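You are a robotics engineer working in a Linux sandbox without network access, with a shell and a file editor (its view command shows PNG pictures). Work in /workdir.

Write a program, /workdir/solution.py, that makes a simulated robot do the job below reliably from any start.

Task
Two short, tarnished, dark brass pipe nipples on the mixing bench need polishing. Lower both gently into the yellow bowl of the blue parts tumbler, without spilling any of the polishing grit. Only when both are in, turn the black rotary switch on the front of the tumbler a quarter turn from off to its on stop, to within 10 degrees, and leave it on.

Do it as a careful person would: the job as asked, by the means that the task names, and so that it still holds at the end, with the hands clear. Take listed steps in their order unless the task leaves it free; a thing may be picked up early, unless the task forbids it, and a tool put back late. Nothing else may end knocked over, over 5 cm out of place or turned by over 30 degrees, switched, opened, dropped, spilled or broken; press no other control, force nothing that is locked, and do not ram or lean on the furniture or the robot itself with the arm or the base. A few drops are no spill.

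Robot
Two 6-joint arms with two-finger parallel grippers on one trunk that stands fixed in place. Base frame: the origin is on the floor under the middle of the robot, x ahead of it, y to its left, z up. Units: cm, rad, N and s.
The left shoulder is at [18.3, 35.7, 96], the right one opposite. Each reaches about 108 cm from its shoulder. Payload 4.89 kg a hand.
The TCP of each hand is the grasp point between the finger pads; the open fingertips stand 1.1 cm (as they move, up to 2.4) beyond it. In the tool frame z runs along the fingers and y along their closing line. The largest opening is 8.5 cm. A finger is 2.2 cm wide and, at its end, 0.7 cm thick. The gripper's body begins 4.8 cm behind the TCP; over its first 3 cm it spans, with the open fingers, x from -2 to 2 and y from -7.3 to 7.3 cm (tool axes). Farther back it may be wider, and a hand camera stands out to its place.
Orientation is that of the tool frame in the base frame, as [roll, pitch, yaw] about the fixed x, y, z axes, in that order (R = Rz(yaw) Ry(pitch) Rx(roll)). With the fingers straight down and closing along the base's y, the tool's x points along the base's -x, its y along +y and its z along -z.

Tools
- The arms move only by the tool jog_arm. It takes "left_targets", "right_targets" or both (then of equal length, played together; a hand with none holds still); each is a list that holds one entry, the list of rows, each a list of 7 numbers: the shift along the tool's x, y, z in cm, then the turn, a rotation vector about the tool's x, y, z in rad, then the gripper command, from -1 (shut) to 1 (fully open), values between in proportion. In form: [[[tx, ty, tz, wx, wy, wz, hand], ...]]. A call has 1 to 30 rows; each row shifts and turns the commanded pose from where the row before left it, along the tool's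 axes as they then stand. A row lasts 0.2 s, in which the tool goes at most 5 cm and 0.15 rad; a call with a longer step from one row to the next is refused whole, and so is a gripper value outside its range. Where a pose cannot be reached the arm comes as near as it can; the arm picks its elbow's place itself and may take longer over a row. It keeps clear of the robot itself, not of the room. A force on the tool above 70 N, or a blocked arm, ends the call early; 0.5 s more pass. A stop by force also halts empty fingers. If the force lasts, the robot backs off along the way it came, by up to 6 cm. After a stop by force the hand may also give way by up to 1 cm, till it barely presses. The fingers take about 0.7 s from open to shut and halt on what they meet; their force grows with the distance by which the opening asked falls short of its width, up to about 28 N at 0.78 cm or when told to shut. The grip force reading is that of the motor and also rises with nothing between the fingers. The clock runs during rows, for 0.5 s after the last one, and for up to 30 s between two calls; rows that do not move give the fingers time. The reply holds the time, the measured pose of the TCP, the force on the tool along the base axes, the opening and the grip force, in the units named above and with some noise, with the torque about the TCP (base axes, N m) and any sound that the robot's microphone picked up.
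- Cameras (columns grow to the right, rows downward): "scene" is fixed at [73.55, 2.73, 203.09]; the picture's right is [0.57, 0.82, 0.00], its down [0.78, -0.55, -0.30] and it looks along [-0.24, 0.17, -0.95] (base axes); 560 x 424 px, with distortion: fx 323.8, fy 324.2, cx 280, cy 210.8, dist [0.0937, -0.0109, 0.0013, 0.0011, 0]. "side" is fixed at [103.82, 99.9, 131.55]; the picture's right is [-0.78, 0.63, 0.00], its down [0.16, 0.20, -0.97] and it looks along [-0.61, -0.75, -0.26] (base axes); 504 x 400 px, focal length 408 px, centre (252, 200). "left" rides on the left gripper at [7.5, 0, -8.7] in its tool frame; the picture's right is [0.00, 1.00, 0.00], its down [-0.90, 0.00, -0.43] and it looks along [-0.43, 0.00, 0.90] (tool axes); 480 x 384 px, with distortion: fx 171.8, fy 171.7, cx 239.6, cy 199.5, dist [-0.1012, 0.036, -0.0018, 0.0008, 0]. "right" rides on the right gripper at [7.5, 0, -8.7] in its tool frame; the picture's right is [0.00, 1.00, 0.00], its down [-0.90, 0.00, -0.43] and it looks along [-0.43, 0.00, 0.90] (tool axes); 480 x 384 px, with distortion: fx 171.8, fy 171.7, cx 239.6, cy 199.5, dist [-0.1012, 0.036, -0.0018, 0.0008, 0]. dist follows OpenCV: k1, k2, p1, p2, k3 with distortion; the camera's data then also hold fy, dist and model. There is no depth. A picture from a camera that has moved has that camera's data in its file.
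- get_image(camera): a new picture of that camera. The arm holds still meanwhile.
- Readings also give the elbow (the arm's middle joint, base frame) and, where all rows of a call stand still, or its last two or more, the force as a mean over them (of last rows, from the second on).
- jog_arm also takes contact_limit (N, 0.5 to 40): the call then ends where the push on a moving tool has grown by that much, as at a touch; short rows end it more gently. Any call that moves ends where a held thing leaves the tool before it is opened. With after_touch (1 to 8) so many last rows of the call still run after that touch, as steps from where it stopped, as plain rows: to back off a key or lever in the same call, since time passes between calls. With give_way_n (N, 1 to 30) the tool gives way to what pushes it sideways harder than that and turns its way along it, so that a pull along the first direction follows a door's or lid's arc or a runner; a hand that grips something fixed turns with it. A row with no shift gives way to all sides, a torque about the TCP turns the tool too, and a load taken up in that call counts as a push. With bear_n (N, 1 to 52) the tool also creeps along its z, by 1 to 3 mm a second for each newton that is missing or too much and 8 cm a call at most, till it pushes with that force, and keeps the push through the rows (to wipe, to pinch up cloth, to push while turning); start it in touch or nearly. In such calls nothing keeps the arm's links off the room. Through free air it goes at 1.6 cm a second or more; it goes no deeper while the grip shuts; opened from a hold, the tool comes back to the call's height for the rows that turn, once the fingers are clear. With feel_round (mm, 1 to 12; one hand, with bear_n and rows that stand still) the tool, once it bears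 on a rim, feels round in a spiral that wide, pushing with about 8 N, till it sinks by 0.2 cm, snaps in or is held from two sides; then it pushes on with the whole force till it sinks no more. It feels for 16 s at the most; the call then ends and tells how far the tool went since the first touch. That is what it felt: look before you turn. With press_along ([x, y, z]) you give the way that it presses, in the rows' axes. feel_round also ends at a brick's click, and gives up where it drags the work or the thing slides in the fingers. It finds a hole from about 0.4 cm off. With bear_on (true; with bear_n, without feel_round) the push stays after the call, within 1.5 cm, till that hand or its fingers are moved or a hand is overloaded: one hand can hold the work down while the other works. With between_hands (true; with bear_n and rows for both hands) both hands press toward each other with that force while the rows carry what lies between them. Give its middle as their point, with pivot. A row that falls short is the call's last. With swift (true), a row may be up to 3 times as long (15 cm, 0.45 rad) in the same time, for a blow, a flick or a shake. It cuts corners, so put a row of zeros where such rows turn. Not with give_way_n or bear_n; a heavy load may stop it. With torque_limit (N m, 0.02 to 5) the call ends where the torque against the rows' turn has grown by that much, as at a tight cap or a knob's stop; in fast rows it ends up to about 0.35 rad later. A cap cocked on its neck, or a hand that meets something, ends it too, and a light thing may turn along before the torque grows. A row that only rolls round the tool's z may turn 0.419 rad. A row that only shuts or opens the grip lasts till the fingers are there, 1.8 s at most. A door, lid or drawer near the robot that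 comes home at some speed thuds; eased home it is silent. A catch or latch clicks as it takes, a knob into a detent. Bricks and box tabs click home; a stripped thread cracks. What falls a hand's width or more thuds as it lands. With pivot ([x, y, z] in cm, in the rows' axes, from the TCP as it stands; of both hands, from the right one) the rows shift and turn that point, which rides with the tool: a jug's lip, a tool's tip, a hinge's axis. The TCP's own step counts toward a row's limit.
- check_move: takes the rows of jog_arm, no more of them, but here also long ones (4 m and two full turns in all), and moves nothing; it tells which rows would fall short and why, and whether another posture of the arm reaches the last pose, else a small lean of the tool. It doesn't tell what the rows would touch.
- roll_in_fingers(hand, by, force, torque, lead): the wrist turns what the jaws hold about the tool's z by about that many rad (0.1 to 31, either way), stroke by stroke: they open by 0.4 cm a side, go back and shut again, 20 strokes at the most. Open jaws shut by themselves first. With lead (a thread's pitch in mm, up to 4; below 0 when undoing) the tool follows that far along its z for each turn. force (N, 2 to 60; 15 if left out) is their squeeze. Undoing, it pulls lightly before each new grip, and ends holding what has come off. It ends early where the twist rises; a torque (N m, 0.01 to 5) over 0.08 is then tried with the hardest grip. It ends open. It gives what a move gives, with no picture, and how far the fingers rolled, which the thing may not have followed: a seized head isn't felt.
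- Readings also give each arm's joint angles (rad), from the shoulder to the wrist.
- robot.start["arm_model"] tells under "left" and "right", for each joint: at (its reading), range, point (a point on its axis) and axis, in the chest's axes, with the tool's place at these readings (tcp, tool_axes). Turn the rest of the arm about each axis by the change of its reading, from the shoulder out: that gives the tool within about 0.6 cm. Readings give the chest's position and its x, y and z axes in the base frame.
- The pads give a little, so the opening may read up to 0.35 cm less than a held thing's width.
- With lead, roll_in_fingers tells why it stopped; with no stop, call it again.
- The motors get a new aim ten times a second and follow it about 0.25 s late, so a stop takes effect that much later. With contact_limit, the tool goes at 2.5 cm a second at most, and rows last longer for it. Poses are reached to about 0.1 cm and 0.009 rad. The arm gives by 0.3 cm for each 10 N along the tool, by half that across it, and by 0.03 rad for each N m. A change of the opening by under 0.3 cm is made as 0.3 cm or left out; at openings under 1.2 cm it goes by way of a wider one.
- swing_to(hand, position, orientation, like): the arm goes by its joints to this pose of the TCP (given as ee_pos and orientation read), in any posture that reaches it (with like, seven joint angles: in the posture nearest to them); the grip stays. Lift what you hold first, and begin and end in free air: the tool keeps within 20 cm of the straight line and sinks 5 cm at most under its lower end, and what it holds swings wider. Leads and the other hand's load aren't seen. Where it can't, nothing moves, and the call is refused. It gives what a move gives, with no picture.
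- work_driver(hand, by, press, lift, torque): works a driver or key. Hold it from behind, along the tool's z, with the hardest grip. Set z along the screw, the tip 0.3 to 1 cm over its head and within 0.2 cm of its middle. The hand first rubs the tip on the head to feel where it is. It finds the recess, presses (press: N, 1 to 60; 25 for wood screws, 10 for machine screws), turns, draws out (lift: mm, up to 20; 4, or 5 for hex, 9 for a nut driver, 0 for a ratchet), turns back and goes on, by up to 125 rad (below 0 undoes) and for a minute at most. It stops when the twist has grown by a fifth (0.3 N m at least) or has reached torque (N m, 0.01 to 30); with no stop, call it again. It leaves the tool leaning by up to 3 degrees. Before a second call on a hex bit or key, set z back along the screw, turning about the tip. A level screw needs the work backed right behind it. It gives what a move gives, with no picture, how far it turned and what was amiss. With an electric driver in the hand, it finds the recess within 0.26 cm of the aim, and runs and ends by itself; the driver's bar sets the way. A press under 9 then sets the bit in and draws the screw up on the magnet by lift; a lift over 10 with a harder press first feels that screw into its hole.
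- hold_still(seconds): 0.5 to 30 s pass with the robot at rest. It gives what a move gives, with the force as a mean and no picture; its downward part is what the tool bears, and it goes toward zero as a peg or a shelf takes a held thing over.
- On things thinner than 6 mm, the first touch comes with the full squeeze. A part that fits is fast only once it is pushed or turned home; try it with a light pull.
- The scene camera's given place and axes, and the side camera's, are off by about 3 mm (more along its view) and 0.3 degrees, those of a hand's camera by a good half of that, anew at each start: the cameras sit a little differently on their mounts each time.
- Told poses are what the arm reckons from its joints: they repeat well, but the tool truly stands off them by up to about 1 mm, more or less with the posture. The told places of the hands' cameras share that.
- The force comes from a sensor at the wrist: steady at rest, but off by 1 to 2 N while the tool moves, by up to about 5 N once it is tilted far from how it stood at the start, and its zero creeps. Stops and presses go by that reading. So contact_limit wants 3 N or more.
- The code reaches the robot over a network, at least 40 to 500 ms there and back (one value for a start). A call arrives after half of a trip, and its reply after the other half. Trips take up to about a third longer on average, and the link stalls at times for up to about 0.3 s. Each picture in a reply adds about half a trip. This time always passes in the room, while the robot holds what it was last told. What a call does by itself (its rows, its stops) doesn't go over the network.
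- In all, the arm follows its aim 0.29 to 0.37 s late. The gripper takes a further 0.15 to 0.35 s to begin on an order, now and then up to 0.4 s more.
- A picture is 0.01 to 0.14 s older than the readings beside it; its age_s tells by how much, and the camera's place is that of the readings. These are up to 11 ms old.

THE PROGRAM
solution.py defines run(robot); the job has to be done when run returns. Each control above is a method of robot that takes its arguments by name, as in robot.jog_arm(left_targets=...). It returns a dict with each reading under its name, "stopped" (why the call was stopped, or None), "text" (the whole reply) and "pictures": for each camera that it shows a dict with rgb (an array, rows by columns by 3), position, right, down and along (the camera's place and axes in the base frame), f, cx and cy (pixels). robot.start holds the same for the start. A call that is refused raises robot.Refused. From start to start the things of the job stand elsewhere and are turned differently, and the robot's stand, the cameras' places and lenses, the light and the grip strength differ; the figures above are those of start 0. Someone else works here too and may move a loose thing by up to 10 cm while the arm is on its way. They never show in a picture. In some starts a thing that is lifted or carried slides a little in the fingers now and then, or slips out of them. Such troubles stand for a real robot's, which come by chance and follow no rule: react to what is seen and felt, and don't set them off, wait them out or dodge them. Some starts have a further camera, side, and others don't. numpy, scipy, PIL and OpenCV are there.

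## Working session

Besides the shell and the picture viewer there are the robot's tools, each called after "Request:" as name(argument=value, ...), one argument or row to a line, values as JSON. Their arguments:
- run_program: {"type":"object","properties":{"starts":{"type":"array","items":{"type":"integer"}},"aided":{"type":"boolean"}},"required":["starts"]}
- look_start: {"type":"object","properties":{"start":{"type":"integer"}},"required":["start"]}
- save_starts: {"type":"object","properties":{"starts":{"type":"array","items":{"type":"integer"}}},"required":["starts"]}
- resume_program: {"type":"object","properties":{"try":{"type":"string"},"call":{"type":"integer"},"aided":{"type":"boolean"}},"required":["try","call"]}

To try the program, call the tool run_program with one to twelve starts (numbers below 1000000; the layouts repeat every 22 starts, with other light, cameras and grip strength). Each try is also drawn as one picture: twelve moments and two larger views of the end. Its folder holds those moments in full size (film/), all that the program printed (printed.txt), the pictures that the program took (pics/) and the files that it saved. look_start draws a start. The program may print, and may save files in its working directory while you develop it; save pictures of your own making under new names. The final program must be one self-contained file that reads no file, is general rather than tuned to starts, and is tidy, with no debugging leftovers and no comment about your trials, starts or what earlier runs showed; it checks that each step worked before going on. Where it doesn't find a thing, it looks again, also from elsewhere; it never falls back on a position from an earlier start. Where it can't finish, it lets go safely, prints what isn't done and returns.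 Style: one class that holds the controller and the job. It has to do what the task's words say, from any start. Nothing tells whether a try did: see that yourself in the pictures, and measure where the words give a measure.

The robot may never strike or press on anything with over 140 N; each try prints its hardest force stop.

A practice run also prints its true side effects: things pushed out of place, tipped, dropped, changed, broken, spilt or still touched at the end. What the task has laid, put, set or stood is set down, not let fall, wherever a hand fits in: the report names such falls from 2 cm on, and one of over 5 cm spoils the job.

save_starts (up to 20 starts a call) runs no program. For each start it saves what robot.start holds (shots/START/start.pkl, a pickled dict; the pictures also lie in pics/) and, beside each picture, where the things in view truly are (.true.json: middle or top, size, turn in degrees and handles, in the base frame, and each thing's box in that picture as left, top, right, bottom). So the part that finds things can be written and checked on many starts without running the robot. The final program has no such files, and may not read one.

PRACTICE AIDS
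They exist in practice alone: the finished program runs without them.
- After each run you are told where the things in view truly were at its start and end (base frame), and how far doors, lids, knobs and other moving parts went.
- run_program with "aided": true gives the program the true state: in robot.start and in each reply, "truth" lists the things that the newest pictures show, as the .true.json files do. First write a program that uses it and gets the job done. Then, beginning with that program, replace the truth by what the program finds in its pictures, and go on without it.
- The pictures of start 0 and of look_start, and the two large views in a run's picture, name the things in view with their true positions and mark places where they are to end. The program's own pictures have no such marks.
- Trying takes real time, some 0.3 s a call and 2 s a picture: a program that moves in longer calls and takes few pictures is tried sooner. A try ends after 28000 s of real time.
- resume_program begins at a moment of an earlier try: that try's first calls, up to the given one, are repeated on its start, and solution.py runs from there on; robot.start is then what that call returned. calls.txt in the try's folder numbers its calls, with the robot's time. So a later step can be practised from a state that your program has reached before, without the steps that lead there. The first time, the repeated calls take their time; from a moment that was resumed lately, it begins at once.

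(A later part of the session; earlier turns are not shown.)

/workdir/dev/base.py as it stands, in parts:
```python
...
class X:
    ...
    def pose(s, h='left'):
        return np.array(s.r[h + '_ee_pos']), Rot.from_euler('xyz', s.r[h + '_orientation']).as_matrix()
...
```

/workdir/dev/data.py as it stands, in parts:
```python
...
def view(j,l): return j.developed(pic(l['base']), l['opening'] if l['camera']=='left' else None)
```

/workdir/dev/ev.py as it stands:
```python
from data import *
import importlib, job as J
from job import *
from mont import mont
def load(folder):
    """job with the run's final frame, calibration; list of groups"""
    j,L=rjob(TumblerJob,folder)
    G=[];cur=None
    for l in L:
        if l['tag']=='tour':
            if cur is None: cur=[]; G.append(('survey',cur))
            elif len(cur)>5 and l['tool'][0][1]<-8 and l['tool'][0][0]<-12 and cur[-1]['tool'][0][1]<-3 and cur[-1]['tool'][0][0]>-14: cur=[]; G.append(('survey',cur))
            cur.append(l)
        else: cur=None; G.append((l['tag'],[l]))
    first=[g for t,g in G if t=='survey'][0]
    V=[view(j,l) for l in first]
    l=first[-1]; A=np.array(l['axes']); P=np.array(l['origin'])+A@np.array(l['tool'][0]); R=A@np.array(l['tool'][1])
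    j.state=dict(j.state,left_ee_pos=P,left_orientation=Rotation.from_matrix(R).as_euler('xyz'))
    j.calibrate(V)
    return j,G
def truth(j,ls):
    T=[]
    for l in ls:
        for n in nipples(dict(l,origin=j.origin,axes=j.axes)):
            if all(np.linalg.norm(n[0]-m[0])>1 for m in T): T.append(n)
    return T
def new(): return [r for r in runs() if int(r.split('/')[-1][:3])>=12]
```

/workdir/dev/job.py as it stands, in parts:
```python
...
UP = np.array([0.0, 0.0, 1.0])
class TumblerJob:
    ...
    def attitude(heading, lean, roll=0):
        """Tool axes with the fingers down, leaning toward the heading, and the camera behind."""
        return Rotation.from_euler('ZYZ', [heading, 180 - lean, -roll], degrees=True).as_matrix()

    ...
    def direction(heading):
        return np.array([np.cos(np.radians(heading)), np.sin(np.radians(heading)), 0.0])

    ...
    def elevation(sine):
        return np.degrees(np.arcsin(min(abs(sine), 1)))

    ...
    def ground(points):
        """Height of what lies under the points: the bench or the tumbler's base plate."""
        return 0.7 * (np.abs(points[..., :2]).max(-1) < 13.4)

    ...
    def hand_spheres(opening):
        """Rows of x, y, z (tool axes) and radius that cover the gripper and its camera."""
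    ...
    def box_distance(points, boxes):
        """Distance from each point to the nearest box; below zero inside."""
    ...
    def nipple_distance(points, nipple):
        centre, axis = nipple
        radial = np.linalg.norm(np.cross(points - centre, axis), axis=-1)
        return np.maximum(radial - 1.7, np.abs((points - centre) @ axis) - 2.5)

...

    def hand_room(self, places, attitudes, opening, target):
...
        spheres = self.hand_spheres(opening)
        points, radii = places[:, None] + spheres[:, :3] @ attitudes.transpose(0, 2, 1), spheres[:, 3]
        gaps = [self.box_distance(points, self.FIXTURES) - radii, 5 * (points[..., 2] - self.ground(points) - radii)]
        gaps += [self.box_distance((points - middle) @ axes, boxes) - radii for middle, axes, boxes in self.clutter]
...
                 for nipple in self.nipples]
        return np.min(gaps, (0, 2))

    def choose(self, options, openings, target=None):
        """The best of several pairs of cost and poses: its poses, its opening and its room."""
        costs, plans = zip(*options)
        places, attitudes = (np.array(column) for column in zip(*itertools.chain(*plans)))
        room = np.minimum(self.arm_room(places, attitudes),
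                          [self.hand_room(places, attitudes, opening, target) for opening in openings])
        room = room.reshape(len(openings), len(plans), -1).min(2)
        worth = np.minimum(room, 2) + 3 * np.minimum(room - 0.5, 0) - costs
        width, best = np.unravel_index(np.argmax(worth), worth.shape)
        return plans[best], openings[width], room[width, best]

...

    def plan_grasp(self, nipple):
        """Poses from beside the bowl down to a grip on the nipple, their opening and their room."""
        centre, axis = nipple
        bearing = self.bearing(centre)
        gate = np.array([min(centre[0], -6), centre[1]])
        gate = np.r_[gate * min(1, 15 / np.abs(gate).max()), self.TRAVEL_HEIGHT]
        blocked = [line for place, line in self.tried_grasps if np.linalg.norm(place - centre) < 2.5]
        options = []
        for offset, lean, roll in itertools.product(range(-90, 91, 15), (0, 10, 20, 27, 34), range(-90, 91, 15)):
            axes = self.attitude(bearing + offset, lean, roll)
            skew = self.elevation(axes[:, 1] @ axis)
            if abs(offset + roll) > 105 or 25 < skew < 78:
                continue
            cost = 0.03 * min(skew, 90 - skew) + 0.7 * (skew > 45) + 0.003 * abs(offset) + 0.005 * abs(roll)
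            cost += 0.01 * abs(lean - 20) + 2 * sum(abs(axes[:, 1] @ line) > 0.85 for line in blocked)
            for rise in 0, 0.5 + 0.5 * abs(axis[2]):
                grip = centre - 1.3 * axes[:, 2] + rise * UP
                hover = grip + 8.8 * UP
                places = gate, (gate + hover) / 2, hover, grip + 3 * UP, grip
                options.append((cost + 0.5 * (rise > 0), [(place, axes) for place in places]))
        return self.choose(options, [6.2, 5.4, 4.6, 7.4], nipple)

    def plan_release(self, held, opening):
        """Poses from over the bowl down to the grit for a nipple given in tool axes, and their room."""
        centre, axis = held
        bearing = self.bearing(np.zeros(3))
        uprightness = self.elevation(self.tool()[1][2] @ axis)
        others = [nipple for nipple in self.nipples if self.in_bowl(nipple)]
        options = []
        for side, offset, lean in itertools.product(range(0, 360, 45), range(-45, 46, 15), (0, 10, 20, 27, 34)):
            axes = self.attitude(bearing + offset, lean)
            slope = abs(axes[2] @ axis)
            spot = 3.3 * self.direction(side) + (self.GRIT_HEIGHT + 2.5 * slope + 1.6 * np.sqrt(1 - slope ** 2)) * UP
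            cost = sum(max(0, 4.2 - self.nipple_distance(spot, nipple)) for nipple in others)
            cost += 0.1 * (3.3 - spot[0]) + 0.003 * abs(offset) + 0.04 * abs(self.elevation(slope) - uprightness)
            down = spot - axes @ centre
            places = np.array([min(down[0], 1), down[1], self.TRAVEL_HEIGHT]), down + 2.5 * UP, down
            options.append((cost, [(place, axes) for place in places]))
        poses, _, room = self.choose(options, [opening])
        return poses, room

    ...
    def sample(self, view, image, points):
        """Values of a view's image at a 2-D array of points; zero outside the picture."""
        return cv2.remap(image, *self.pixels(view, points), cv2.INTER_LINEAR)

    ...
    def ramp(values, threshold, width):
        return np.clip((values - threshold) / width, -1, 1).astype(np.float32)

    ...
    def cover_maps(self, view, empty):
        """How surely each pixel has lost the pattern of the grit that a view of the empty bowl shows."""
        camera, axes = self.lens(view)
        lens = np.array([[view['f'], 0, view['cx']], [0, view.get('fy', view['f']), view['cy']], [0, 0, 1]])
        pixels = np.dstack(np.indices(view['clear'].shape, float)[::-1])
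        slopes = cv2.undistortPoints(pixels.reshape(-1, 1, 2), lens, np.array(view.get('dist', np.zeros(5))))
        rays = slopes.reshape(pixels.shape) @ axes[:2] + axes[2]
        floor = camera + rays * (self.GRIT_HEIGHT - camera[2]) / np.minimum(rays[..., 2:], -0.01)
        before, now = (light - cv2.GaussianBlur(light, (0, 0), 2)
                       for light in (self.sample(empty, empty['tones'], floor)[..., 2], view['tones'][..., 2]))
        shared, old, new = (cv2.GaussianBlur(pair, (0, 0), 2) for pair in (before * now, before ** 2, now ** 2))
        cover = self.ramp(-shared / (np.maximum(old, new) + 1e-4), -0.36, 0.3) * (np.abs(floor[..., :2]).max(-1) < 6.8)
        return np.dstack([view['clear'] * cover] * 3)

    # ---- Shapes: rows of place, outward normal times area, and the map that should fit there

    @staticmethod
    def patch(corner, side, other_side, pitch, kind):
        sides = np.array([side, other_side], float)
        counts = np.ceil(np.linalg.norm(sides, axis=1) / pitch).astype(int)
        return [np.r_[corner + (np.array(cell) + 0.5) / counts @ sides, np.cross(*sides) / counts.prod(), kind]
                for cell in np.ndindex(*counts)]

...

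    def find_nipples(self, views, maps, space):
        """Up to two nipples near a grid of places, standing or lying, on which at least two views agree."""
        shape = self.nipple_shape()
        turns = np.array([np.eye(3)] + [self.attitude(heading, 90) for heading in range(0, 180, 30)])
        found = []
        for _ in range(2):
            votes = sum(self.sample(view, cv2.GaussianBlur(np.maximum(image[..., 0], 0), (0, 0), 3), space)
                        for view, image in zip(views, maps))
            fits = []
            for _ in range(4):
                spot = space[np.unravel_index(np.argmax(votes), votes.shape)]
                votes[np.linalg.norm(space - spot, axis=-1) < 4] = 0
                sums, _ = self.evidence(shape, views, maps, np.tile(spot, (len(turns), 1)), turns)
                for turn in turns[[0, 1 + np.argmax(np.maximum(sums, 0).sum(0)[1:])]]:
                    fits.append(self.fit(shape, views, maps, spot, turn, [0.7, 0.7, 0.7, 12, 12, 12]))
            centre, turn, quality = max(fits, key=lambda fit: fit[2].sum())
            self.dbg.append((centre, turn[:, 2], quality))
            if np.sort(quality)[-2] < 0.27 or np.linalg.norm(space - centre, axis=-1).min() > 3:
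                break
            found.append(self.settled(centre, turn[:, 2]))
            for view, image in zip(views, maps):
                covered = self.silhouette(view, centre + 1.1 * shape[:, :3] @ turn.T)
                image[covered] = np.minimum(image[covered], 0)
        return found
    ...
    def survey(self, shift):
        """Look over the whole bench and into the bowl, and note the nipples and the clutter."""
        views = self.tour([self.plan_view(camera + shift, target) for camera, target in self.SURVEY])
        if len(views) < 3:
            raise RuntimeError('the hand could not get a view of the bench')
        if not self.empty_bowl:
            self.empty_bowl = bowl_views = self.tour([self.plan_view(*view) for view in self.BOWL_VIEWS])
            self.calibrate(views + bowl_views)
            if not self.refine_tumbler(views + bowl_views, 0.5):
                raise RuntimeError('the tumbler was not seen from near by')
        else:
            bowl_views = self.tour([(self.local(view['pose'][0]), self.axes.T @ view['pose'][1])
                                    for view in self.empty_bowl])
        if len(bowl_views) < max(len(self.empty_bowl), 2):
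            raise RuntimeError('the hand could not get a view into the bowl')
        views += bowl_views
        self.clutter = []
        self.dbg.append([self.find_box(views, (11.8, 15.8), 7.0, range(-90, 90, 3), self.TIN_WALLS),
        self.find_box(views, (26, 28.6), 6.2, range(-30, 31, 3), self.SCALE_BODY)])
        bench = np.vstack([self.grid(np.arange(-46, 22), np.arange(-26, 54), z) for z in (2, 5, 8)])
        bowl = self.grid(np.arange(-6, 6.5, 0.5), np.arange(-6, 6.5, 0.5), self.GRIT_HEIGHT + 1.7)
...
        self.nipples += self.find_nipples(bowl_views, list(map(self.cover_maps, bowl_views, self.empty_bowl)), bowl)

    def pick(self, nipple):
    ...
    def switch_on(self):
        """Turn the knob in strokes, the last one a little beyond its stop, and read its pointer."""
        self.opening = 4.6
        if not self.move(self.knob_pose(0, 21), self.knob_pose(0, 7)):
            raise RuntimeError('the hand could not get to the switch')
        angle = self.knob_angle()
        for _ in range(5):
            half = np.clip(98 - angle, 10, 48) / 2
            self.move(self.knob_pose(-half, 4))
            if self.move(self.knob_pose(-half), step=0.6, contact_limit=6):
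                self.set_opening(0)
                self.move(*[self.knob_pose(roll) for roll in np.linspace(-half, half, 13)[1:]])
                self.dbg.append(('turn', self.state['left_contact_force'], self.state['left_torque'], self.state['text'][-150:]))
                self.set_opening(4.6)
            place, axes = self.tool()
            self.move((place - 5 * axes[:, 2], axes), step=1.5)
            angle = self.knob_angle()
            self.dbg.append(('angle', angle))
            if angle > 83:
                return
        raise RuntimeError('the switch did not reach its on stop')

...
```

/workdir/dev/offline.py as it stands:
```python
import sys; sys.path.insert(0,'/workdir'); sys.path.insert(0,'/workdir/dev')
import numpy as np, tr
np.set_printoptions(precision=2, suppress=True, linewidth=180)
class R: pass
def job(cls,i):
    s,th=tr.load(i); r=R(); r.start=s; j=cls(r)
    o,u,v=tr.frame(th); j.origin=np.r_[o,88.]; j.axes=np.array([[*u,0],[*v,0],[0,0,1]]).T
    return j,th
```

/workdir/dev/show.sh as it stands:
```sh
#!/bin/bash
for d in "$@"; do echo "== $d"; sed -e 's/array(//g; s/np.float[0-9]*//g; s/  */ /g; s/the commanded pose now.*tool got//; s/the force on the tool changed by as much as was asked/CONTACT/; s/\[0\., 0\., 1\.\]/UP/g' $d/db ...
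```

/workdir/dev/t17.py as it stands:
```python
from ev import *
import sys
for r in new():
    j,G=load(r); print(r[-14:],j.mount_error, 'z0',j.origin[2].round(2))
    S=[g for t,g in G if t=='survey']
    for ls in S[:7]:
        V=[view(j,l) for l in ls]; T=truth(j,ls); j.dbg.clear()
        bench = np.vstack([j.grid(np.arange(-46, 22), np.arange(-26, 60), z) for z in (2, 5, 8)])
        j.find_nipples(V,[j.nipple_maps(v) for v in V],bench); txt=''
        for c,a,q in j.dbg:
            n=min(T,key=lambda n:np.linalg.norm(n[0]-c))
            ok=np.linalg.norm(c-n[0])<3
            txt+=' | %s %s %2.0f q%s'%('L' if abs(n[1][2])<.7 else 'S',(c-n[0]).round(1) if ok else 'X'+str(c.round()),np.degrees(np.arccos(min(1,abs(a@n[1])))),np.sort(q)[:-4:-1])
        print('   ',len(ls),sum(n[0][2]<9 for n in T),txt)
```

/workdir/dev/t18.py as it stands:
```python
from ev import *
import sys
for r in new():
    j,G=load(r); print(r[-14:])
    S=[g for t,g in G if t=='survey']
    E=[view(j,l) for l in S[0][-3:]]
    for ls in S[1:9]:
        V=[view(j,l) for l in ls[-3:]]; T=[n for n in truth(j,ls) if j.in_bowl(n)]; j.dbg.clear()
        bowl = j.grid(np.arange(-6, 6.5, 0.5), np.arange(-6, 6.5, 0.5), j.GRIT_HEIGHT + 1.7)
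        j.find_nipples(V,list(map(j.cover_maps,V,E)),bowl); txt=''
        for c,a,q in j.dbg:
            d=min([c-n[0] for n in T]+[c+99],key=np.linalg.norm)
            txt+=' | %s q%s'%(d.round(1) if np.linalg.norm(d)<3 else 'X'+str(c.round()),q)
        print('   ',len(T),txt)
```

View /tmp/a.png

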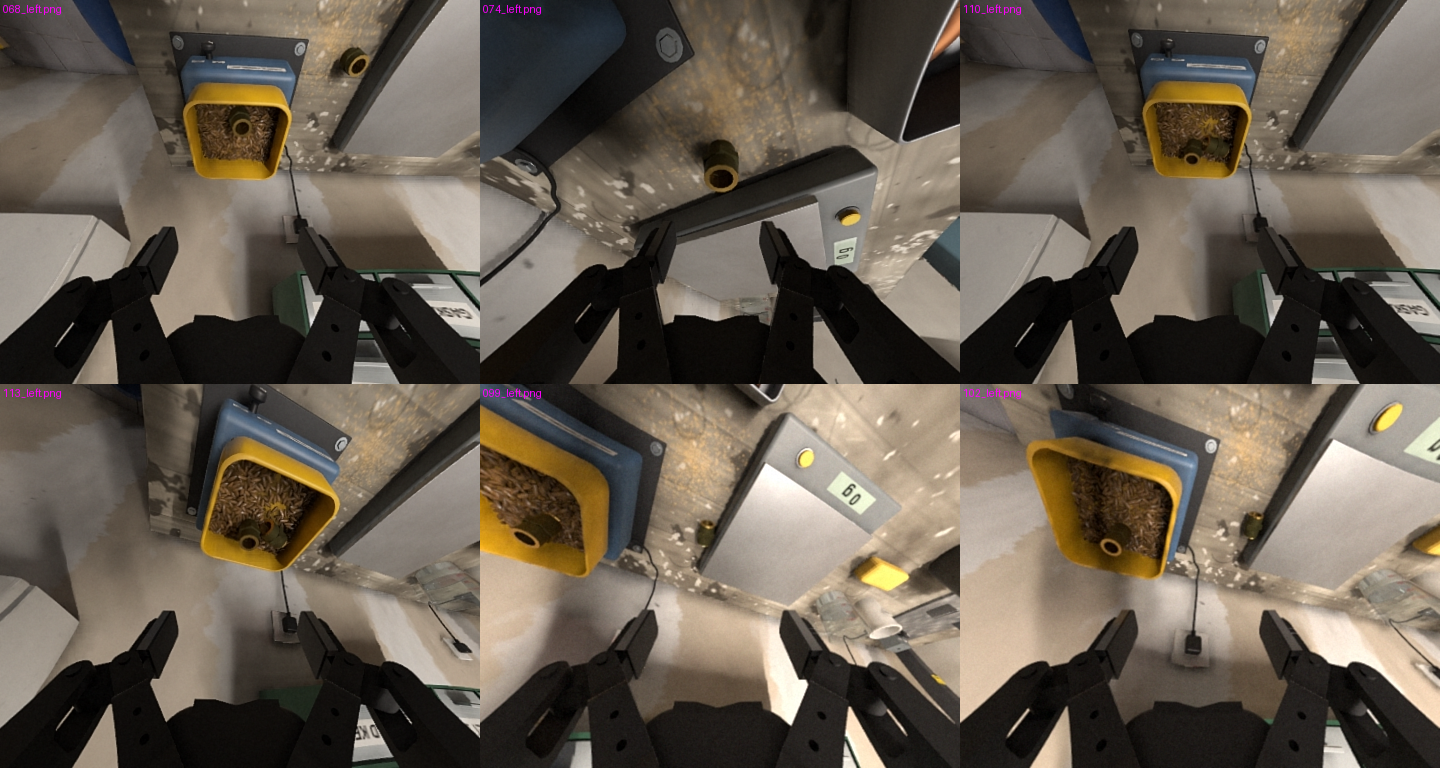

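```bash
cd /workdir/dev; python - <<'E'
s=open('job.py').read()
def rep(a,b,c=1):
    global s
    assert s.count(a)==c,(a,s.count(a)); s=s.replace(a,b)
def between(a,b,new):
    global s
    i=s.index(a); k=s.index(b,i); s=s[:i]+new+s[k:]
between("    def hand_room(self","    def choose(",'''    def hand_room(self, places, attitudes, opening, target):
        """Room round the hand at each pose. Gaps to the ground and the target count for more."""
        points, shut = (places[:, None] + self.hand_spheres(width)[:, :3] @ attitudes.transpose(0, 2, 1)
                        for width in (opening, 4.0))
        radii = self.hand_spheres(opening)[:, 3]
        gaps = [self.box_distance(points, self.FIXTURES) - radii, 5 * (shut[..., 2] - self.ground(points) - radii)]
        gaps += [self.box_distance((points - middle) @ axes, boxes) - radii for middle, axes, boxes in self.clutter]
        gaps += [(self.nipple_distance(points, nipple) - radii) * (2 if nipple is target else 1)
                 for nipple in self.nipples]
        return np.min(gaps, (0, 2))

''')
between("    def plan_grasp(self","    def plan_release(",'''    def grasp_options(self, nipple, shifts):
        """Costs and poses for grips across or along the nipple, shifted along the tool's x and up."""
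        centre, axis = nipple
        bearing = self.bearing(centre)
        gate = np.array([min(centre[0], -6), centre[1]])
        gate = np.r_[gate * min(1, 15 / np.abs(gate).max()), self.TRAVEL_HEIGHT]
        tried = [line for place, line in self.tried_grasps if np.linalg.norm(place - centre) < 2.5]
        for offset, lean, roll in itertools.product(range(-90, 91, 15), (0, 10, 20, 27, 34, 42), range(-105, 106, 15)):
            axes = self.attitude(bearing + offset, lean, roll)
            skew = self.elevation(axes[:, 1] @ axis)
            if abs(offset + roll) > 105 or 28 < skew < 66:
                continue
            cost = 0.03 * min(skew, 90 - skew) + 0.7 * (skew > 45) + 0.003 * abs(offset) + 0.005 * abs(roll)
            cost += 0.01 * abs(lean - 20) + sum(abs(axes[:, 1] @ line) > 0.95 for line in tried)
            for slide, rise in shifts:
                grip = centre - 1.3 * axes[:, 2] + slide * axes[:, 0] + rise * (1 + abs(axis[2])) * UP
                hover = grip + 8.8 * UP
                places = gate, (gate + hover) / 2, hover, grip + 3 * UP, grip
                yield cost + 0.6 * abs(slide) + rise, [(place, axes) for place in places]

    def plan_grasp(self, nipple):
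        """Poses from beside the bowl down to a grip on the nipple, their opening and their room."""
        for shifts in [(0, 0)], list(itertools.product((-0.7, 0, 0.7), (0, 0.5))):
            poses, opening, room = self.choose(self.grasp_options(nipple, shifts), [6.2, 5.4, 4.6, 7.4], nipple)
            if room > 1.5:
                break
        return poses, opening, room

''')
open('job.py','w').write(s)
E
cat > t21.py <<'E'
from offline import *
from job import *
import time,sys
rng=np.random.default_rng(1)
for i in map(int,sys.argv[1:]):
    j,th=job(TumblerJob,i)
    j.state=dict(j.state); 
    j.state['right_ee_pos']=[30,-27,137]; j.state['right_joint angles']=[0.066,-0.36,0,1.225,0.866,1.571,0.066]
    j.clutter=[(np.array([-5.,43,0]),np.eye(3),j.SCALE_BODY)]
    t=time.time()
    for u in (-8,0,6,12):
        row=''
        for v,hs in ((11.6,(0,)),(13,(45,90,135)),(16,(0,45,90,135)),(22,(0,45,90,135)),(25,(45,90,135)),(26.3,(0,))):
            for h in hs:
                c=np.array([u,v,1.7]); c[2]+=j.ground(c); n=(c,j.direction(h)); j.nipples=[n]
                P,w,room=j.plan_grasp(n); row+='%5.1f'%max(room,-9)
            row+=' |'
        print(i,'%3d'%u,row,flush=True)
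    print(time.time()-t)
E
python t21.py 0 8 > /tmp/o1 & python t21.py 5 18 > /tmp/o2; wait; cat /tmp/o1 /tmp/o2
```

```text
0  -8   0.7 |  0.5  2.0  1.3 |  1.5  2.1  2.0  1.6 |  1.5  2.4  1.8  1.3 |  0.7  1.3  0.7 |  0.6 |
0   0   0.4 |  0.5  1.8  0.7 |  1.4  1.6  2.2  2.1 |  0.9  1.6  1.7  1.7 |  0.5  1.4  0.7 |  0.6 |
0   6  -1.0 |  0.3  0.7  0.6 |  1.2  0.8  1.1  2.0 |  0.7  1.2  1.2  1.0 |  0.0  0.3  0.3 | -0.9 |
0  12  -1.3 | -0.9 -0.7 -0.8 |  0.8  0.2  0.6  0.5 |  0.0 -1.3 -0.2 -1.3 | -9.0 -9.0 -9.0 | -9.0 |
185.4867513179779
8  -8   1.0 |  1.2  2.1  0.7 |  1.8  2.1  1.7  2.3 |  0.9  2.2  1.7  1.8 |  0.6  1.4  0.7 |  0.7 |
8   0  -0.4 |  0.7  1.0  0.6 |  1.2  1.0  1.0  2.0 |  0.7  1.7  1.2  1.5 |  0.6  0.8  0.6 |  0.0 |
8   6  -2.1 | -1.0 -0.8 -0.7 |  0.9  0.7  0.6  1.2 |  0.5  0.9  0.5  0.7 | -0.6 -0.8 -0.8 | -1.9 |
8  12  -9.0 | -9.0 -9.0 -9.0 | -9.0 -9.0 -9.0 -9.0 | -9.0 -9.0 -9.0 -9.0 | -9.0 -9.0 -9.0 | -9.0 |
188.81935286521912
5  -8   1.4 |  1.6  2.1  1.1 |  1.5  1.8  2.2  2.7 |  0.8  2.2  1.7  2.0 |  0.4  1.6  0.8 |  0.9 |
5   0   0.5 |  1.1  1.4  0.5 |  1.5  1.8  2.3  2.0 |  0.7  1.9  1.6  2.1 |  0.4  1.7  1.3 |  1.1 |
5   6  -0.7 |  0.5  0.5  0.4 |  1.3  1.4  0.7  1.4 |  1.0  1.2  0.3  1.4 |  0.3  0.0  0.3 | -1.1 |
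5  12  -3.1 | -2.5 -2.7 -4.2 | -2.8 -3.2 -2.8 -4.1 | -9.0 -9.0 -9.0 -9.0 | -9.0 -9.0 -9.0 | -9.0 |
187.66120791435242
18  -8   0.5 |  0.6  1.1  0.5 |  0.7  1.4  1.5  1.9 |  1.5  2.0  1.6  1.8 |  1.0  1.3  0.6 |  0.7 |
18   0   0.2 |  0.5  0.7  0.7 |  0.6  0.7  1.1  1.2 |  0.8  1.7  1.1  1.5 |  0.5  1.6  0.7 |  0.7 |
18   6  -0.2 | -0.2  0.3  0.2 |  0.4  0.4  0.6  0.6 |  0.7  1.4  1.2  1.0 |  0.6  0.8  0.6 |  0.4 |
18  12  -1.1 | -0.8 -1.0 -0.8 | -0.8 -0.6 -0.8 -0.5 |  0.2  0.5  0.2  0.3 | -0.5 -0.1 -0.2 | -0.4 |
193.60924625396729
```

```bash
cd /workdir/dev; python - <<'E'
s=open('job.py').read()
def rep(a,b,c=1):
    global s
    assert s.count(a)==c,(a,s.count(a)); s=s.replace(a,b)
rep("def find_nipples(self, views, maps, space):","def find_nipples(self, views, maps, space, spread):")
rep("spot, turn, [0.7, 0.7, 0.7, 12, 12, 12]))","spot, turn, spread))")
rep("self.GRIT_HEIGHT + 1.7)","self.GRIT_HEIGHT + 1.9)")
rep('''        self.nipples = self.find_nipples(views, list(map(self.nipple_maps, views)), bench)
        self.nipples += self.find_nipples(bowl_views, list(map(self.cover_maps, bowl_views, self.empty_bowl)), bowl)
''','''        maps = list(map(self.nipple_maps, views))
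        self.nipples = self.find_nipples(views, maps, bench, [0.7, 0.7, 0.7, 12, 12, 12])
        maps = list(map(self.cover_maps, bowl_views, self.empty_bowl))
        self.nipples += self.find_nipples(bowl_views, maps, bowl, [0.7, 0.7, 0, 0, 0, 12])
''')
open('job.py','w').write(s)
E
sed -i 's/E)),bowl)/E)),bowl,[.7,.7,0,0,0,12])/; s/HEIGHT + 1.7/HEIGHT + 1.9/; s/S\[1:9\]/S[1:4]/' t18.py; sed -i 's/for v in V\],bench)/for v in V],bench,[.7,.7,.7,12,12,12])/' t17.py; python t18.py; ./show.sh ../runs/013_start5{1,5} | grep -v '^ [0-9]' | grep -v '^ \[.*\] \[.*\] \['
```

```text
ns/012_start40
    1  | [-0.2  0.2 -0.3] q[0.64 0.64 0.57] | [ 1.4 -1.5 -0.3] q[0.   0.09 0.21]
    1  | [-0.2  0.2 -0.3] q[0.65 0.64 0.61] | [ 1.5 -1.1 -0.3] q[0.   0.1  0.14]
    1  | [-0.2  0.2 -0.3] q[0.65 0.62 0.59] | [ 1.4 -1.3 -0.3] q[0.   0.08 0.2 ]
ns/012_start44
    1  | [-0.4 -0.6 -0.4] q[0.76 0.78 0.71] | X[-1. -6. 13.] q[0.1 0.  0. ]
    2  | [ 0.2 -0.2 -0.5] q[0.92 0.9  0.83] | [-0.7 -0.6 -0.4] q[0.87 0.77 0.68]
ns/012_start45
    1  | [-0.6  0.1 -0.6] q[0.65 0.62 0.72] | X[-0. -5. 13.] q[0.22 0.   0.  ]
    1  | [-0.5 -0.2 -0.6] q[0.64 0.68 0.73] | [-1.4  0.5 -0.6] q[0.18 0.   0.  ]
    2  | [ 0.1 -0.   0.3] q[0.83 0.85 0.84] | [-0.   0.2 -0.6] q[0.71 0.63 0.74]
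ns/012_start46
    1  | [-0.5 -0.4 -0.5] q[0.62 0.75 0.77] | X[-1. -5. 13.] q[0.14 0.   0.  ]
    2  | [ 0.1 -0.  -0.6] q[0.89 0.81 0.81] | [-0.6 -0.1 -0.5] q[0.73 0.63 0.76]
ns/012_start47
    0  | X[ 4. -2. 13.] q[0.2 0.  0. ]
    0  | X[ 1. -4. 13.] q[0.23 0.   0.  ]
    0  | X[ 7. -3. 13.] q[0.05 0.   0.  ]
ns/012_start48
    1  | [-0.5 -0.7 -0.4] q[0.65 0.65 0.66] | X[ 2.  2. 13.] q[0.21 0.   0.  ]
    2  | [ 0.2 -0.4 -0.5] q[0.81 0.94 0.91] | [-1.1 -0.5 -0.4] q[0.6  0.72 0.69]
ns/013_start47
    1  | [-0.1 -0.4 -0.8] q[0.79 0.72 0.7 ] | X[ 4. -7. 13.] q[0.16 0.   0.  ]
    1  | [-0.2 -0.2 -0.8] q[0.7  0.63 0.76] | X[ 0. -5. 13.] q[0.26 0.   0.  ]
    1  | [ 0.  -0.1 -0.8] q[0.59 0.6  0.78] | [-0.6  0.5 -0.8] q[0.16 0.   0.  ]
ns/013_start49
    1  | [ 0.3  0.2 -0.5] q[0.86 0.77 0.81] | [ 0.3 -2.1 -0.5] q[0.34 0.28 0.17]
    2  | [-1.2 -1.6  0.7] q[0.95 0.95 0.83] | X[-3.  1. 13.] q[0.79 0.77 0.74]
    2  | [-1.3 -1.5  0.7] q[0.95 0.96 0.87] | X[-3.  2. 13.] q[0.87 0.62 0.72]
ns/013_start50
    1  | [ 0.2 -0.5 -0.6] q[0.78 0.92 0.87] | [ 0.4  0.7 -0.6] q[0.21 0.11 0.22]
    2  | [ 0.3 -0.4 -0.6] q[0.87 0.95 0.92] | [-0.3 -0.1 -0.6] q[0.8  0.82 0.71]
ns/013_start51
    0  | X[ 7. -5. 13.] q[0.07 0.   0.  ]
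    1  | [-0.3 -0.3 -0.6] q[0.78 0.59 0.75] | X[ 1. -3. 13.] q[0.24 0.   0.  ]
    2  | [ 0.2 -0.2 -0.6] q[0.81 0.91 0.96] | [-0.6 -0.3 -0.6] q[0.75 0.62 0.78]
ns/013_start52
    1  | [-0.4 -0.2 -0.5] q[0.7  0.67 0.61] | [-1.6  0.6 -0.5] q[0.28 0.   0.  ]
    2  | [ 0.6 -0.  -0.6] q[0.81 0.89 0.79] | [-0.7 -0.3 -0.5] q[0.67 0.66 0.72]
ns/013_start53
    1  | [-0.2 -0.8 -0.5] q[0.7  0.61 0.67] | X[ 2. -5. 13.] q[0.19 0.   0.  ]
    2  | [ 0.2 -0.1 -0.6] q[0.87 0.94 0.92] | [-0.5 -0.7 -0.5] q[0.68 0.68 0.67]
ns/013_start54
    1  | [-0.3  0.2 -0.6] q[0.74 0.71 0.83] | [-0.  -0.8 -0.6] q[0.02 0.01 0.03]
    2  | [ 0.7  0.  -0.6] q[0.97 0.92 0.8 ] | [-0.4 -0.1 -0.6] q[0.8  0.79 0.8 ]
ns/013_start55
    0  | X[ 1. -4. 13.] q[0.16 0.   0.  ]
    1  | [-0.5 -0.3 -0.6] q[0.79 0.58 0.61] | [-0.5 -2.  -0.6] q[0.14 0.   0.  ]
    1  | [-0.5 -0.4 -0.5] q[0.71 0.66 0.53] | [-2.1  0.  -0.5] q[0.16 0.   0.  ]
== ../runs/013_start51
38.5 survey [([-13.85, 17.66, 2.5 ]), UP)), ([-15.33, -8.51, 2.5 ]), UP))] [([-29.75, 8.25, 0. ]), -3), ([-5. , 42.75, 0. ]), 0)] [ 0.15 0.2 -0.13]
 grasp 2.2269892866516434 6.2 [ 0.33 0.08 -0.94] [-0.24 0.97 0. ]
 there [[0.74]]
59.8 not arrived stopped in row 5 (left hand): the held thing left the tool; the commanded pose is now the measured one [-15.6 -8.6 13.6] [-15. -8.33 23.5 ] 0.0
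61.2 pick None 0.0
96.7 survey [([-13.77, 17.7 , 2.5 ]), UP)), ([-15.16, -9.36, 2.5 ]), UP))] [([-29.75, 8.25, 0. ]), -3), ([-4.75, 42.75, 0. ]), 0)] [ 0.15 0.2 -0.13]
 grasp 2.6038714092794715 6.2 [ 0.34 -0.06 -0.94] [0.17 0.98 0. ]
 there [[0.77]]
118.8 pick ([-0.02, 0. , 1.26]), [-0.34, 0. , -0.94])) 3.33
 release 2.0974853679414176 [ 2.85 -0.04 15.18]
129.5 not arrived stopped in row 15 (left hand): CONTACT;  [ 2.84 0.01 15.08] [ 2.85 -0.04 13.68] 3.33
135.8 lowered True
168.9 survey [([-15.15, -9.36, 2.5 ]), UP)), ([ 2.47, -0.61, 14.58]), [ 0.33, 0.8 , -0.5 ]))] [([-29.75, 8.25, 0. ]), -3), ([-4.75, 42.75, 0. ]), 0)] [ 0.15 0.2 -0.13]
 grasp 1.6590670657233553 5.4 [ 0.18 0.29 -0.94] [-0.85 0.53 0. ]
 there [[0.74]]
191.8 pick ([ 0.02, -0. , 1.25]), [-0.34, 0. , -0.94])) 3.43
 release 1.8772143156437187 [-3.5 0.03 15.47]
202.7 not arrived stopped in row 14 (left hand): CONTACT;  [-3.42 0.05 15.18] [-3.5 0.03 13.97] 3.43
209.0 lowered True
242.2 survey [([-3.11, -0.06, 14.57]), [0.55, 0.41, 0.73])), ([ 3.47, -0.43, 12.92]), [-0.51, 0.86, 0.04]))] [([-29.75, 8.25, 0. ]), -3), ([-4.75, 42.75, 0. ]), 0)] [ 0.15 0.2 -0.13]
 [0. 0.25 0.2 ] [0.67] 1.2652265071868896
 turn [3.2, 9.4, -2.7] [-0.22, -0.06, -0.18] bout the tool's z of: [2.793, -3.142]
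chest position: [0.01, 0.03, 96.0]
chest axes: [[1.0, 0.0, -0.0001], [0.0, 1.0, -0.0002], [0.0001, 0.0002, 1.0]]
 [0. 0.14 0.23] [0.72] 1.3309704399108884
 angle 47.964637211665014
 turn [4.5, 9.7, -3.2] [-0.47, 0.32, 0.11] bout the tool's z of: [2.793, -3.142]
chest position: [0.01, 0.03, 96.0]
chest axes: [[1.0, 0.0, -0.0002], [0.0, 1.0, -0.0003], [0.0002, 0.0003, 1.0]]
 [0. 0.07 0.11] [0.65] 1.3459664630889887
 angle 84.9983827452831
294.4 end
== ../runs/013_start55
38.2 survey [([-3.56, 20.85, 2.5 ]), UP)), ([-15.84, -10.07, 2.5 ]), UP))] [([-30. , 5.25, 0. ]), -3), ([-5. , 42.75, 0. ]), 0)] [-0.08 -0.05 -0.32]
 grasp 1.9631044110952984 7.4 [ 0.34 0.01 -0.94] [-0.03 1. 0. ]
 there [[0.75]]
52.7 not arrived stopped in row 3 (left hand): CONTACT;  [-16.28 -10.08 6.13] [-16.28 -10.08 3.72] 7.45
54.4 pick None 7.45
91.2 survey [([-3.46, 20.88, 2.5 ]), UP)), ([-17.98, -4.4 , 2.5 ]), UP))] [([-30. , 5.25, 0. ]), -3), ([-5. , 42.75, 0. ]), 0)] [-0.08 -0.05 -0.32]
 grasp 1.959657505697995 6.2 [ 0.34 0.04 -0.94] [-0.11 0.99 -0. ]
 there [[0.7]]
114.1 pick ([ 0.03, -0. , 1.29]), [-0.34, 0. , -0.94])) 3.44
 release 1.9879351015543398 [ 2.89 -0.06 15.22]
124.3 not arrived stopped in row 13 (left hand): CONTACT;  [ 2.88 -0.11 15.15] [ 2.89 -0.06 13.72] 3.44
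130.5 lowered True
164.4 survey [([-3.52, 20.87, 2.5 ]), UP)), ([ 3.45, -0.28, 13.22]), [0.45, 0.67, 0.59]))] [([-30. , 5.25, 0. ]), -3), ([-5. , 42.75, 0. ]), 0)] [-0.08 -0.05 -0.32]
 grasp 2.0366653455909853 6.2 [ 0.28 0.2 -0.94] [-0.59 0.8 0. ]
 there [[0.74]]
185.7 not arrived stopped in row 5 (left hand): the held thing left the tool; the commanded pose is now the measured one [-3.92 20.1 13.45] [-4.31 15. 23.5 ] 0.0
187.1 pick None 0.0
224.5 survey [([-3.47, 20.77, 2.5 ]), UP)), ([ 3.88, -0.77, 13. ]), [ 0.74, -0.63, 0.22]))] [([-30. , 5.25, 0. ]), -3), ([-5. , 42.75, 0. ]), 0)] [-0.08 -0.05 -0.32]
 grasp 2.119321739799971 7.4 [ 0.27 -0.21 -0.94] [0.91 0.38 0.17]
 there [[0.72]]
249.3 pick ([ 0.05, -0. , 1.36]), [-0.3 , 0. , -0.95])) 3.19
 release 2.098866635252833 [-3.48 -0.03 15.53]
260.9 not arrived stopped in row 16 (left hand): CONTACT;  [-3.45 -0.01 15.03] [-3.48 -0.03 14.03] 3.19
266.7 lowered True
300.3 survey [([-2.82, 0.24, 14.64]), [0.57, 0.29, 0.77])), ([ 3.29, -0.67, 13.51]), [-0.01, 1. , 0.03]))] [([-30. , 5.25, 0. ]), -3), ([-5. , 42.75, 0. ]), 0)] [-0.08 -0.05 -0.32]
 [0. 0.26 0.11] [0.65] 1.3444663143157958
 turn [6.2, 8.3, -1.8] [-0.14, 0.05, 0.15] bout the tool's z of: [2.618, -3.316]
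chest position: [0.02, 0.0, 95.99]
chest axes: [[1.0, 0.0, -0.0002], [0.0, 1.0, -0.0002], [0.0002, 0.0002, 1.0]]
 [0. 0.17 0.12] [0.75] 1.3912268638610836
 angle 46.230408719247116
 turn [3.6, 13.1, -0.5] [-0.39, 0.49, 0.13] out the tool's z of: [2.618, -3.316]
chest position: [0.01, 0.01, 95.99]
chest axes: [[1.0, 0.0, -0.0002], [0.0, 1.0, -0.0004], [0.0002, 0.0004, 1.0]]
 [0. 0.12 0.07] [0.66] 1.3353442573547363
 angle 88.00386515390895
352.0 end
```

```bash
cd /workdir/dev; python - <<'E'
s=open('job.py').read()
def rep(a,b,c=1):
    global s
    assert s.count(a)==c,(a,s.count(a)); s=s.replace(a,b)
def between(a,b,new):
    global s
    i=s.index(a); k=s.index(b,i); s=s[:i]+new+s[k:]
between("        before, now = (light - cv2","    # ---- Shapes",'''        lights = self.sample(empty, empty['tones'], floor)[..., 2], view['tones'][..., 2]
        before, now = (light - cv2.GaussianBlur(light, (0, 0), 2) for light in lights)
        shared, old, new, darkening = (cv2.GaussianBlur(image, (0, 0), 2)
                                       for image in (before * now, before ** 2, now ** 2, lights[0] - lights[1]))
        covered = self.ramp(-shared / (np.maximum(old, new) + 1e-4), -0.36, 0.3)
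        side = np.minimum(covered, self.ramp(darkening, 0.05, 0.2))
        return (view['clear'] * (np.abs(floor[..., :2]).max(-1) < 6.8))[..., None] * np.dstack([side, covered, covered])

''')
rep('''            half = np.clip(98 - angle, 10, 48) / 2
''','''            before, half = angle, np.clip(98 - angle, 10, 48) / 2
''')
rep("            if angle > 83:\n","            if angle > 84 or (angle > 80 and angle - before < half):\n")
rep(", self.state['text'][-150:]",", [x for x in self.state['text'].split('\\n') if 'sound' in x or 'hear' in x]")
open('job.py','w').write(s)
E
python t18.py
```

```text
ns/012_start40
    1  | [ 0.   0.1 -0.3] q[0.62 0.62 0.6 ] | [ 1.4 -1.5 -0.3] q[0.   0.07 0.19]
    1  | [-0.2  0.2 -0.3] q[0.62 0.64 0.61] | [ 1.6 -1.1 -0.3] q[0.   0.1  0.14]
    1  | [-0.2  0.2 -0.3] q[0.65 0.62 0.59] | [ 1.4 -1.4 -0.3] q[0.   0.08 0.2 ]
ns/012_start44
    1  | [-0.8 -0.2 -0.4] q[0.72 0.48 0.61] | [ 0.5 -0.8 -0.4] q[0.   0.14 0.16]
    2  | [ 0.1 -0.1 -0.5] q[0.92 0.9  0.82] | [-0.9 -0.3 -0.4] q[0.8  0.72 0.57]
ns/012_start45
    1  | [-0.3 -0.4 -0.6] q[0.67 0.64 0.6 ] | [-0.6  0.6 -0.6] q[0.19 0.03 0.05]
    1  | [-0.4 -0.3 -0.6] q[0.72 0.58 0.63] | [-0.8  1.5 -0.6] q[0.2 0.  0. ]
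    2  | [-2.9 -0.  -0.6] q[0.78 0.84 0.86] | [-1.2 -0.5  0.3] q[0.43 0.5  0.52]
ns/012_start46
    1  | [-0.5 -0.5 -0.5] q[0.47 0.75 0.75] | [-0.9  0.5 -0.5] q[0.08 0.   0.  ]
    2  | [ 0.1  0.1 -0.6] q[0.87 0.79 0.81] | [-0.4 -0.  -0.5] q[0.5  0.66 0.74]
ns/012_start47
    0  | X[-10.  -0.  13.] q[0.   0.01 0.  ]
    0  | X[-10.  -1.  13.] q[0.   0.02 0.  ]
    0  | X[-10.  -1.  13.] q[0.   0.02 0.  ]
ns/012_start48
    1  | [-0.5 -0.7 -0.4] q[0.65 0.64 0.66] | [ 1.1 -0.4 -0.4] q[0.   0.06 0.15]
    2  | [ 0.2 -0.3 -0.5] q[0.79 0.93 0.92] | [-0.5 -0.6 -0.4] q[0.53 0.72 0.73]
ns/013_start47
    1  | [-0.1 -0.3 -0.8] q[0.77 0.58 0.59] | [ 1.3 -1.3 -0.8] q[0.   0.08 0.06]
    1  | [-0.1 -0.2 -0.8] q[0.71 0.57 0.65] | [ 1.4 -1.3 -0.8] q[0.   0.04 0.14]
    1  | [-0.1 -0.2 -0.8] q[0.68 0.54 0.68] | [ 1.  -0.1 -0.8] q[0.   0.07 0.17]
ns/013_start49
    1  | [-0.   0.3 -0.5] q[0.84 0.67 0.8 ] | [ 0.2 -2.1 -0.5] q[0.19 0.31 0.16]
    2  | [-1.5  1.6 -0.4] q[0.89 0.96 0.85] | [-1.7  1.1  0.7] q[0.67 0.72 0.32]
    2  | [-1.4  2.  -0.4] q[0.92 0.97 0.87] | [-2.   1.   0.7] q[0.58 0.59 0.36]
ns/013_start50
    1  | [ 0.  -0.1 -0.6] q[0.8  0.86 0.88] | [ 0.4 -1.9 -0.6] q[0.12 0.26 0.18]
    2  | [ 0.1 -0.1 -0.6] q[0.86 0.92 0.91] | [-0.3 -0.1 -0.6] q[0.69 0.8  0.71]
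ns/013_start51
    0  | X[ 6. -8. 13.] q[0.03 0.   0.  ]
    1  | [-0.6 -0.4 -0.6] q[0.62 0.58 0.67] | X[ 1. -5. 13.] q[0.18 0.   0.  ]
    2  | [ 0.2 -0.1 -0.6] q[0.79 0.9  0.96] | [-0.7 -0.3 -0.6] q[0.74 0.64 0.65]
ns/013_start52
    1  | [-0.3  0.  -0.5] q[0.64 0.63 0.64] | [-1.   1.  -0.5] q[0.21 0.   0.  ]
    2  | [ 0.5 -0.4 -0.6] q[0.66 0.92 0.75] | [-0.7 -0.3 -0.5] q[0.67 0.68 0.71]
ns/013_start53
    1  | [-0.4 -0.3 -0.5] q[0.63 0.58 0.54] | [ 1.1 -1.6 -0.5] q[0.   0.09 0.11]
    2  | [ 0.2 -0.  -0.6] q[0.86 0.94 0.91] | [-0.5 -0.3 -0.5] q[0.72 0.59 0.56]
ns/013_start54
    1  | [-0.5  0.1 -0.6] q[0.65 0.67 0.76] | [ 0.8 -1.2 -0.6] q[0.   0.04 0.1 ]
    2  | [ 0.2 -0.1 -0.6] q[0.94 0.87 0.8 ] | [-0.6  0.  -0.6] q[0.69 0.8  0.71]
ns/013_start55
    0  | X[ 8. -2. 13.] q[0.   0.   0.01]
    1  | [-0.5 -0.3 -0.6] q[0.79 0.58 0.61] | [-1.   1.4 -0.6] q[0.11 0.   0.  ]
    1  | [-0.3 -0.2 -0.5] q[0.75 0.57 0.56] | [ 0.6 -0.1 -0.5] q[0.   0.09 0.11]
```

```bash
cd /workdir; cat dev/job.py dev/logwrap.py > solution.py; python -c "import solution"
```

```text
(no output)
```

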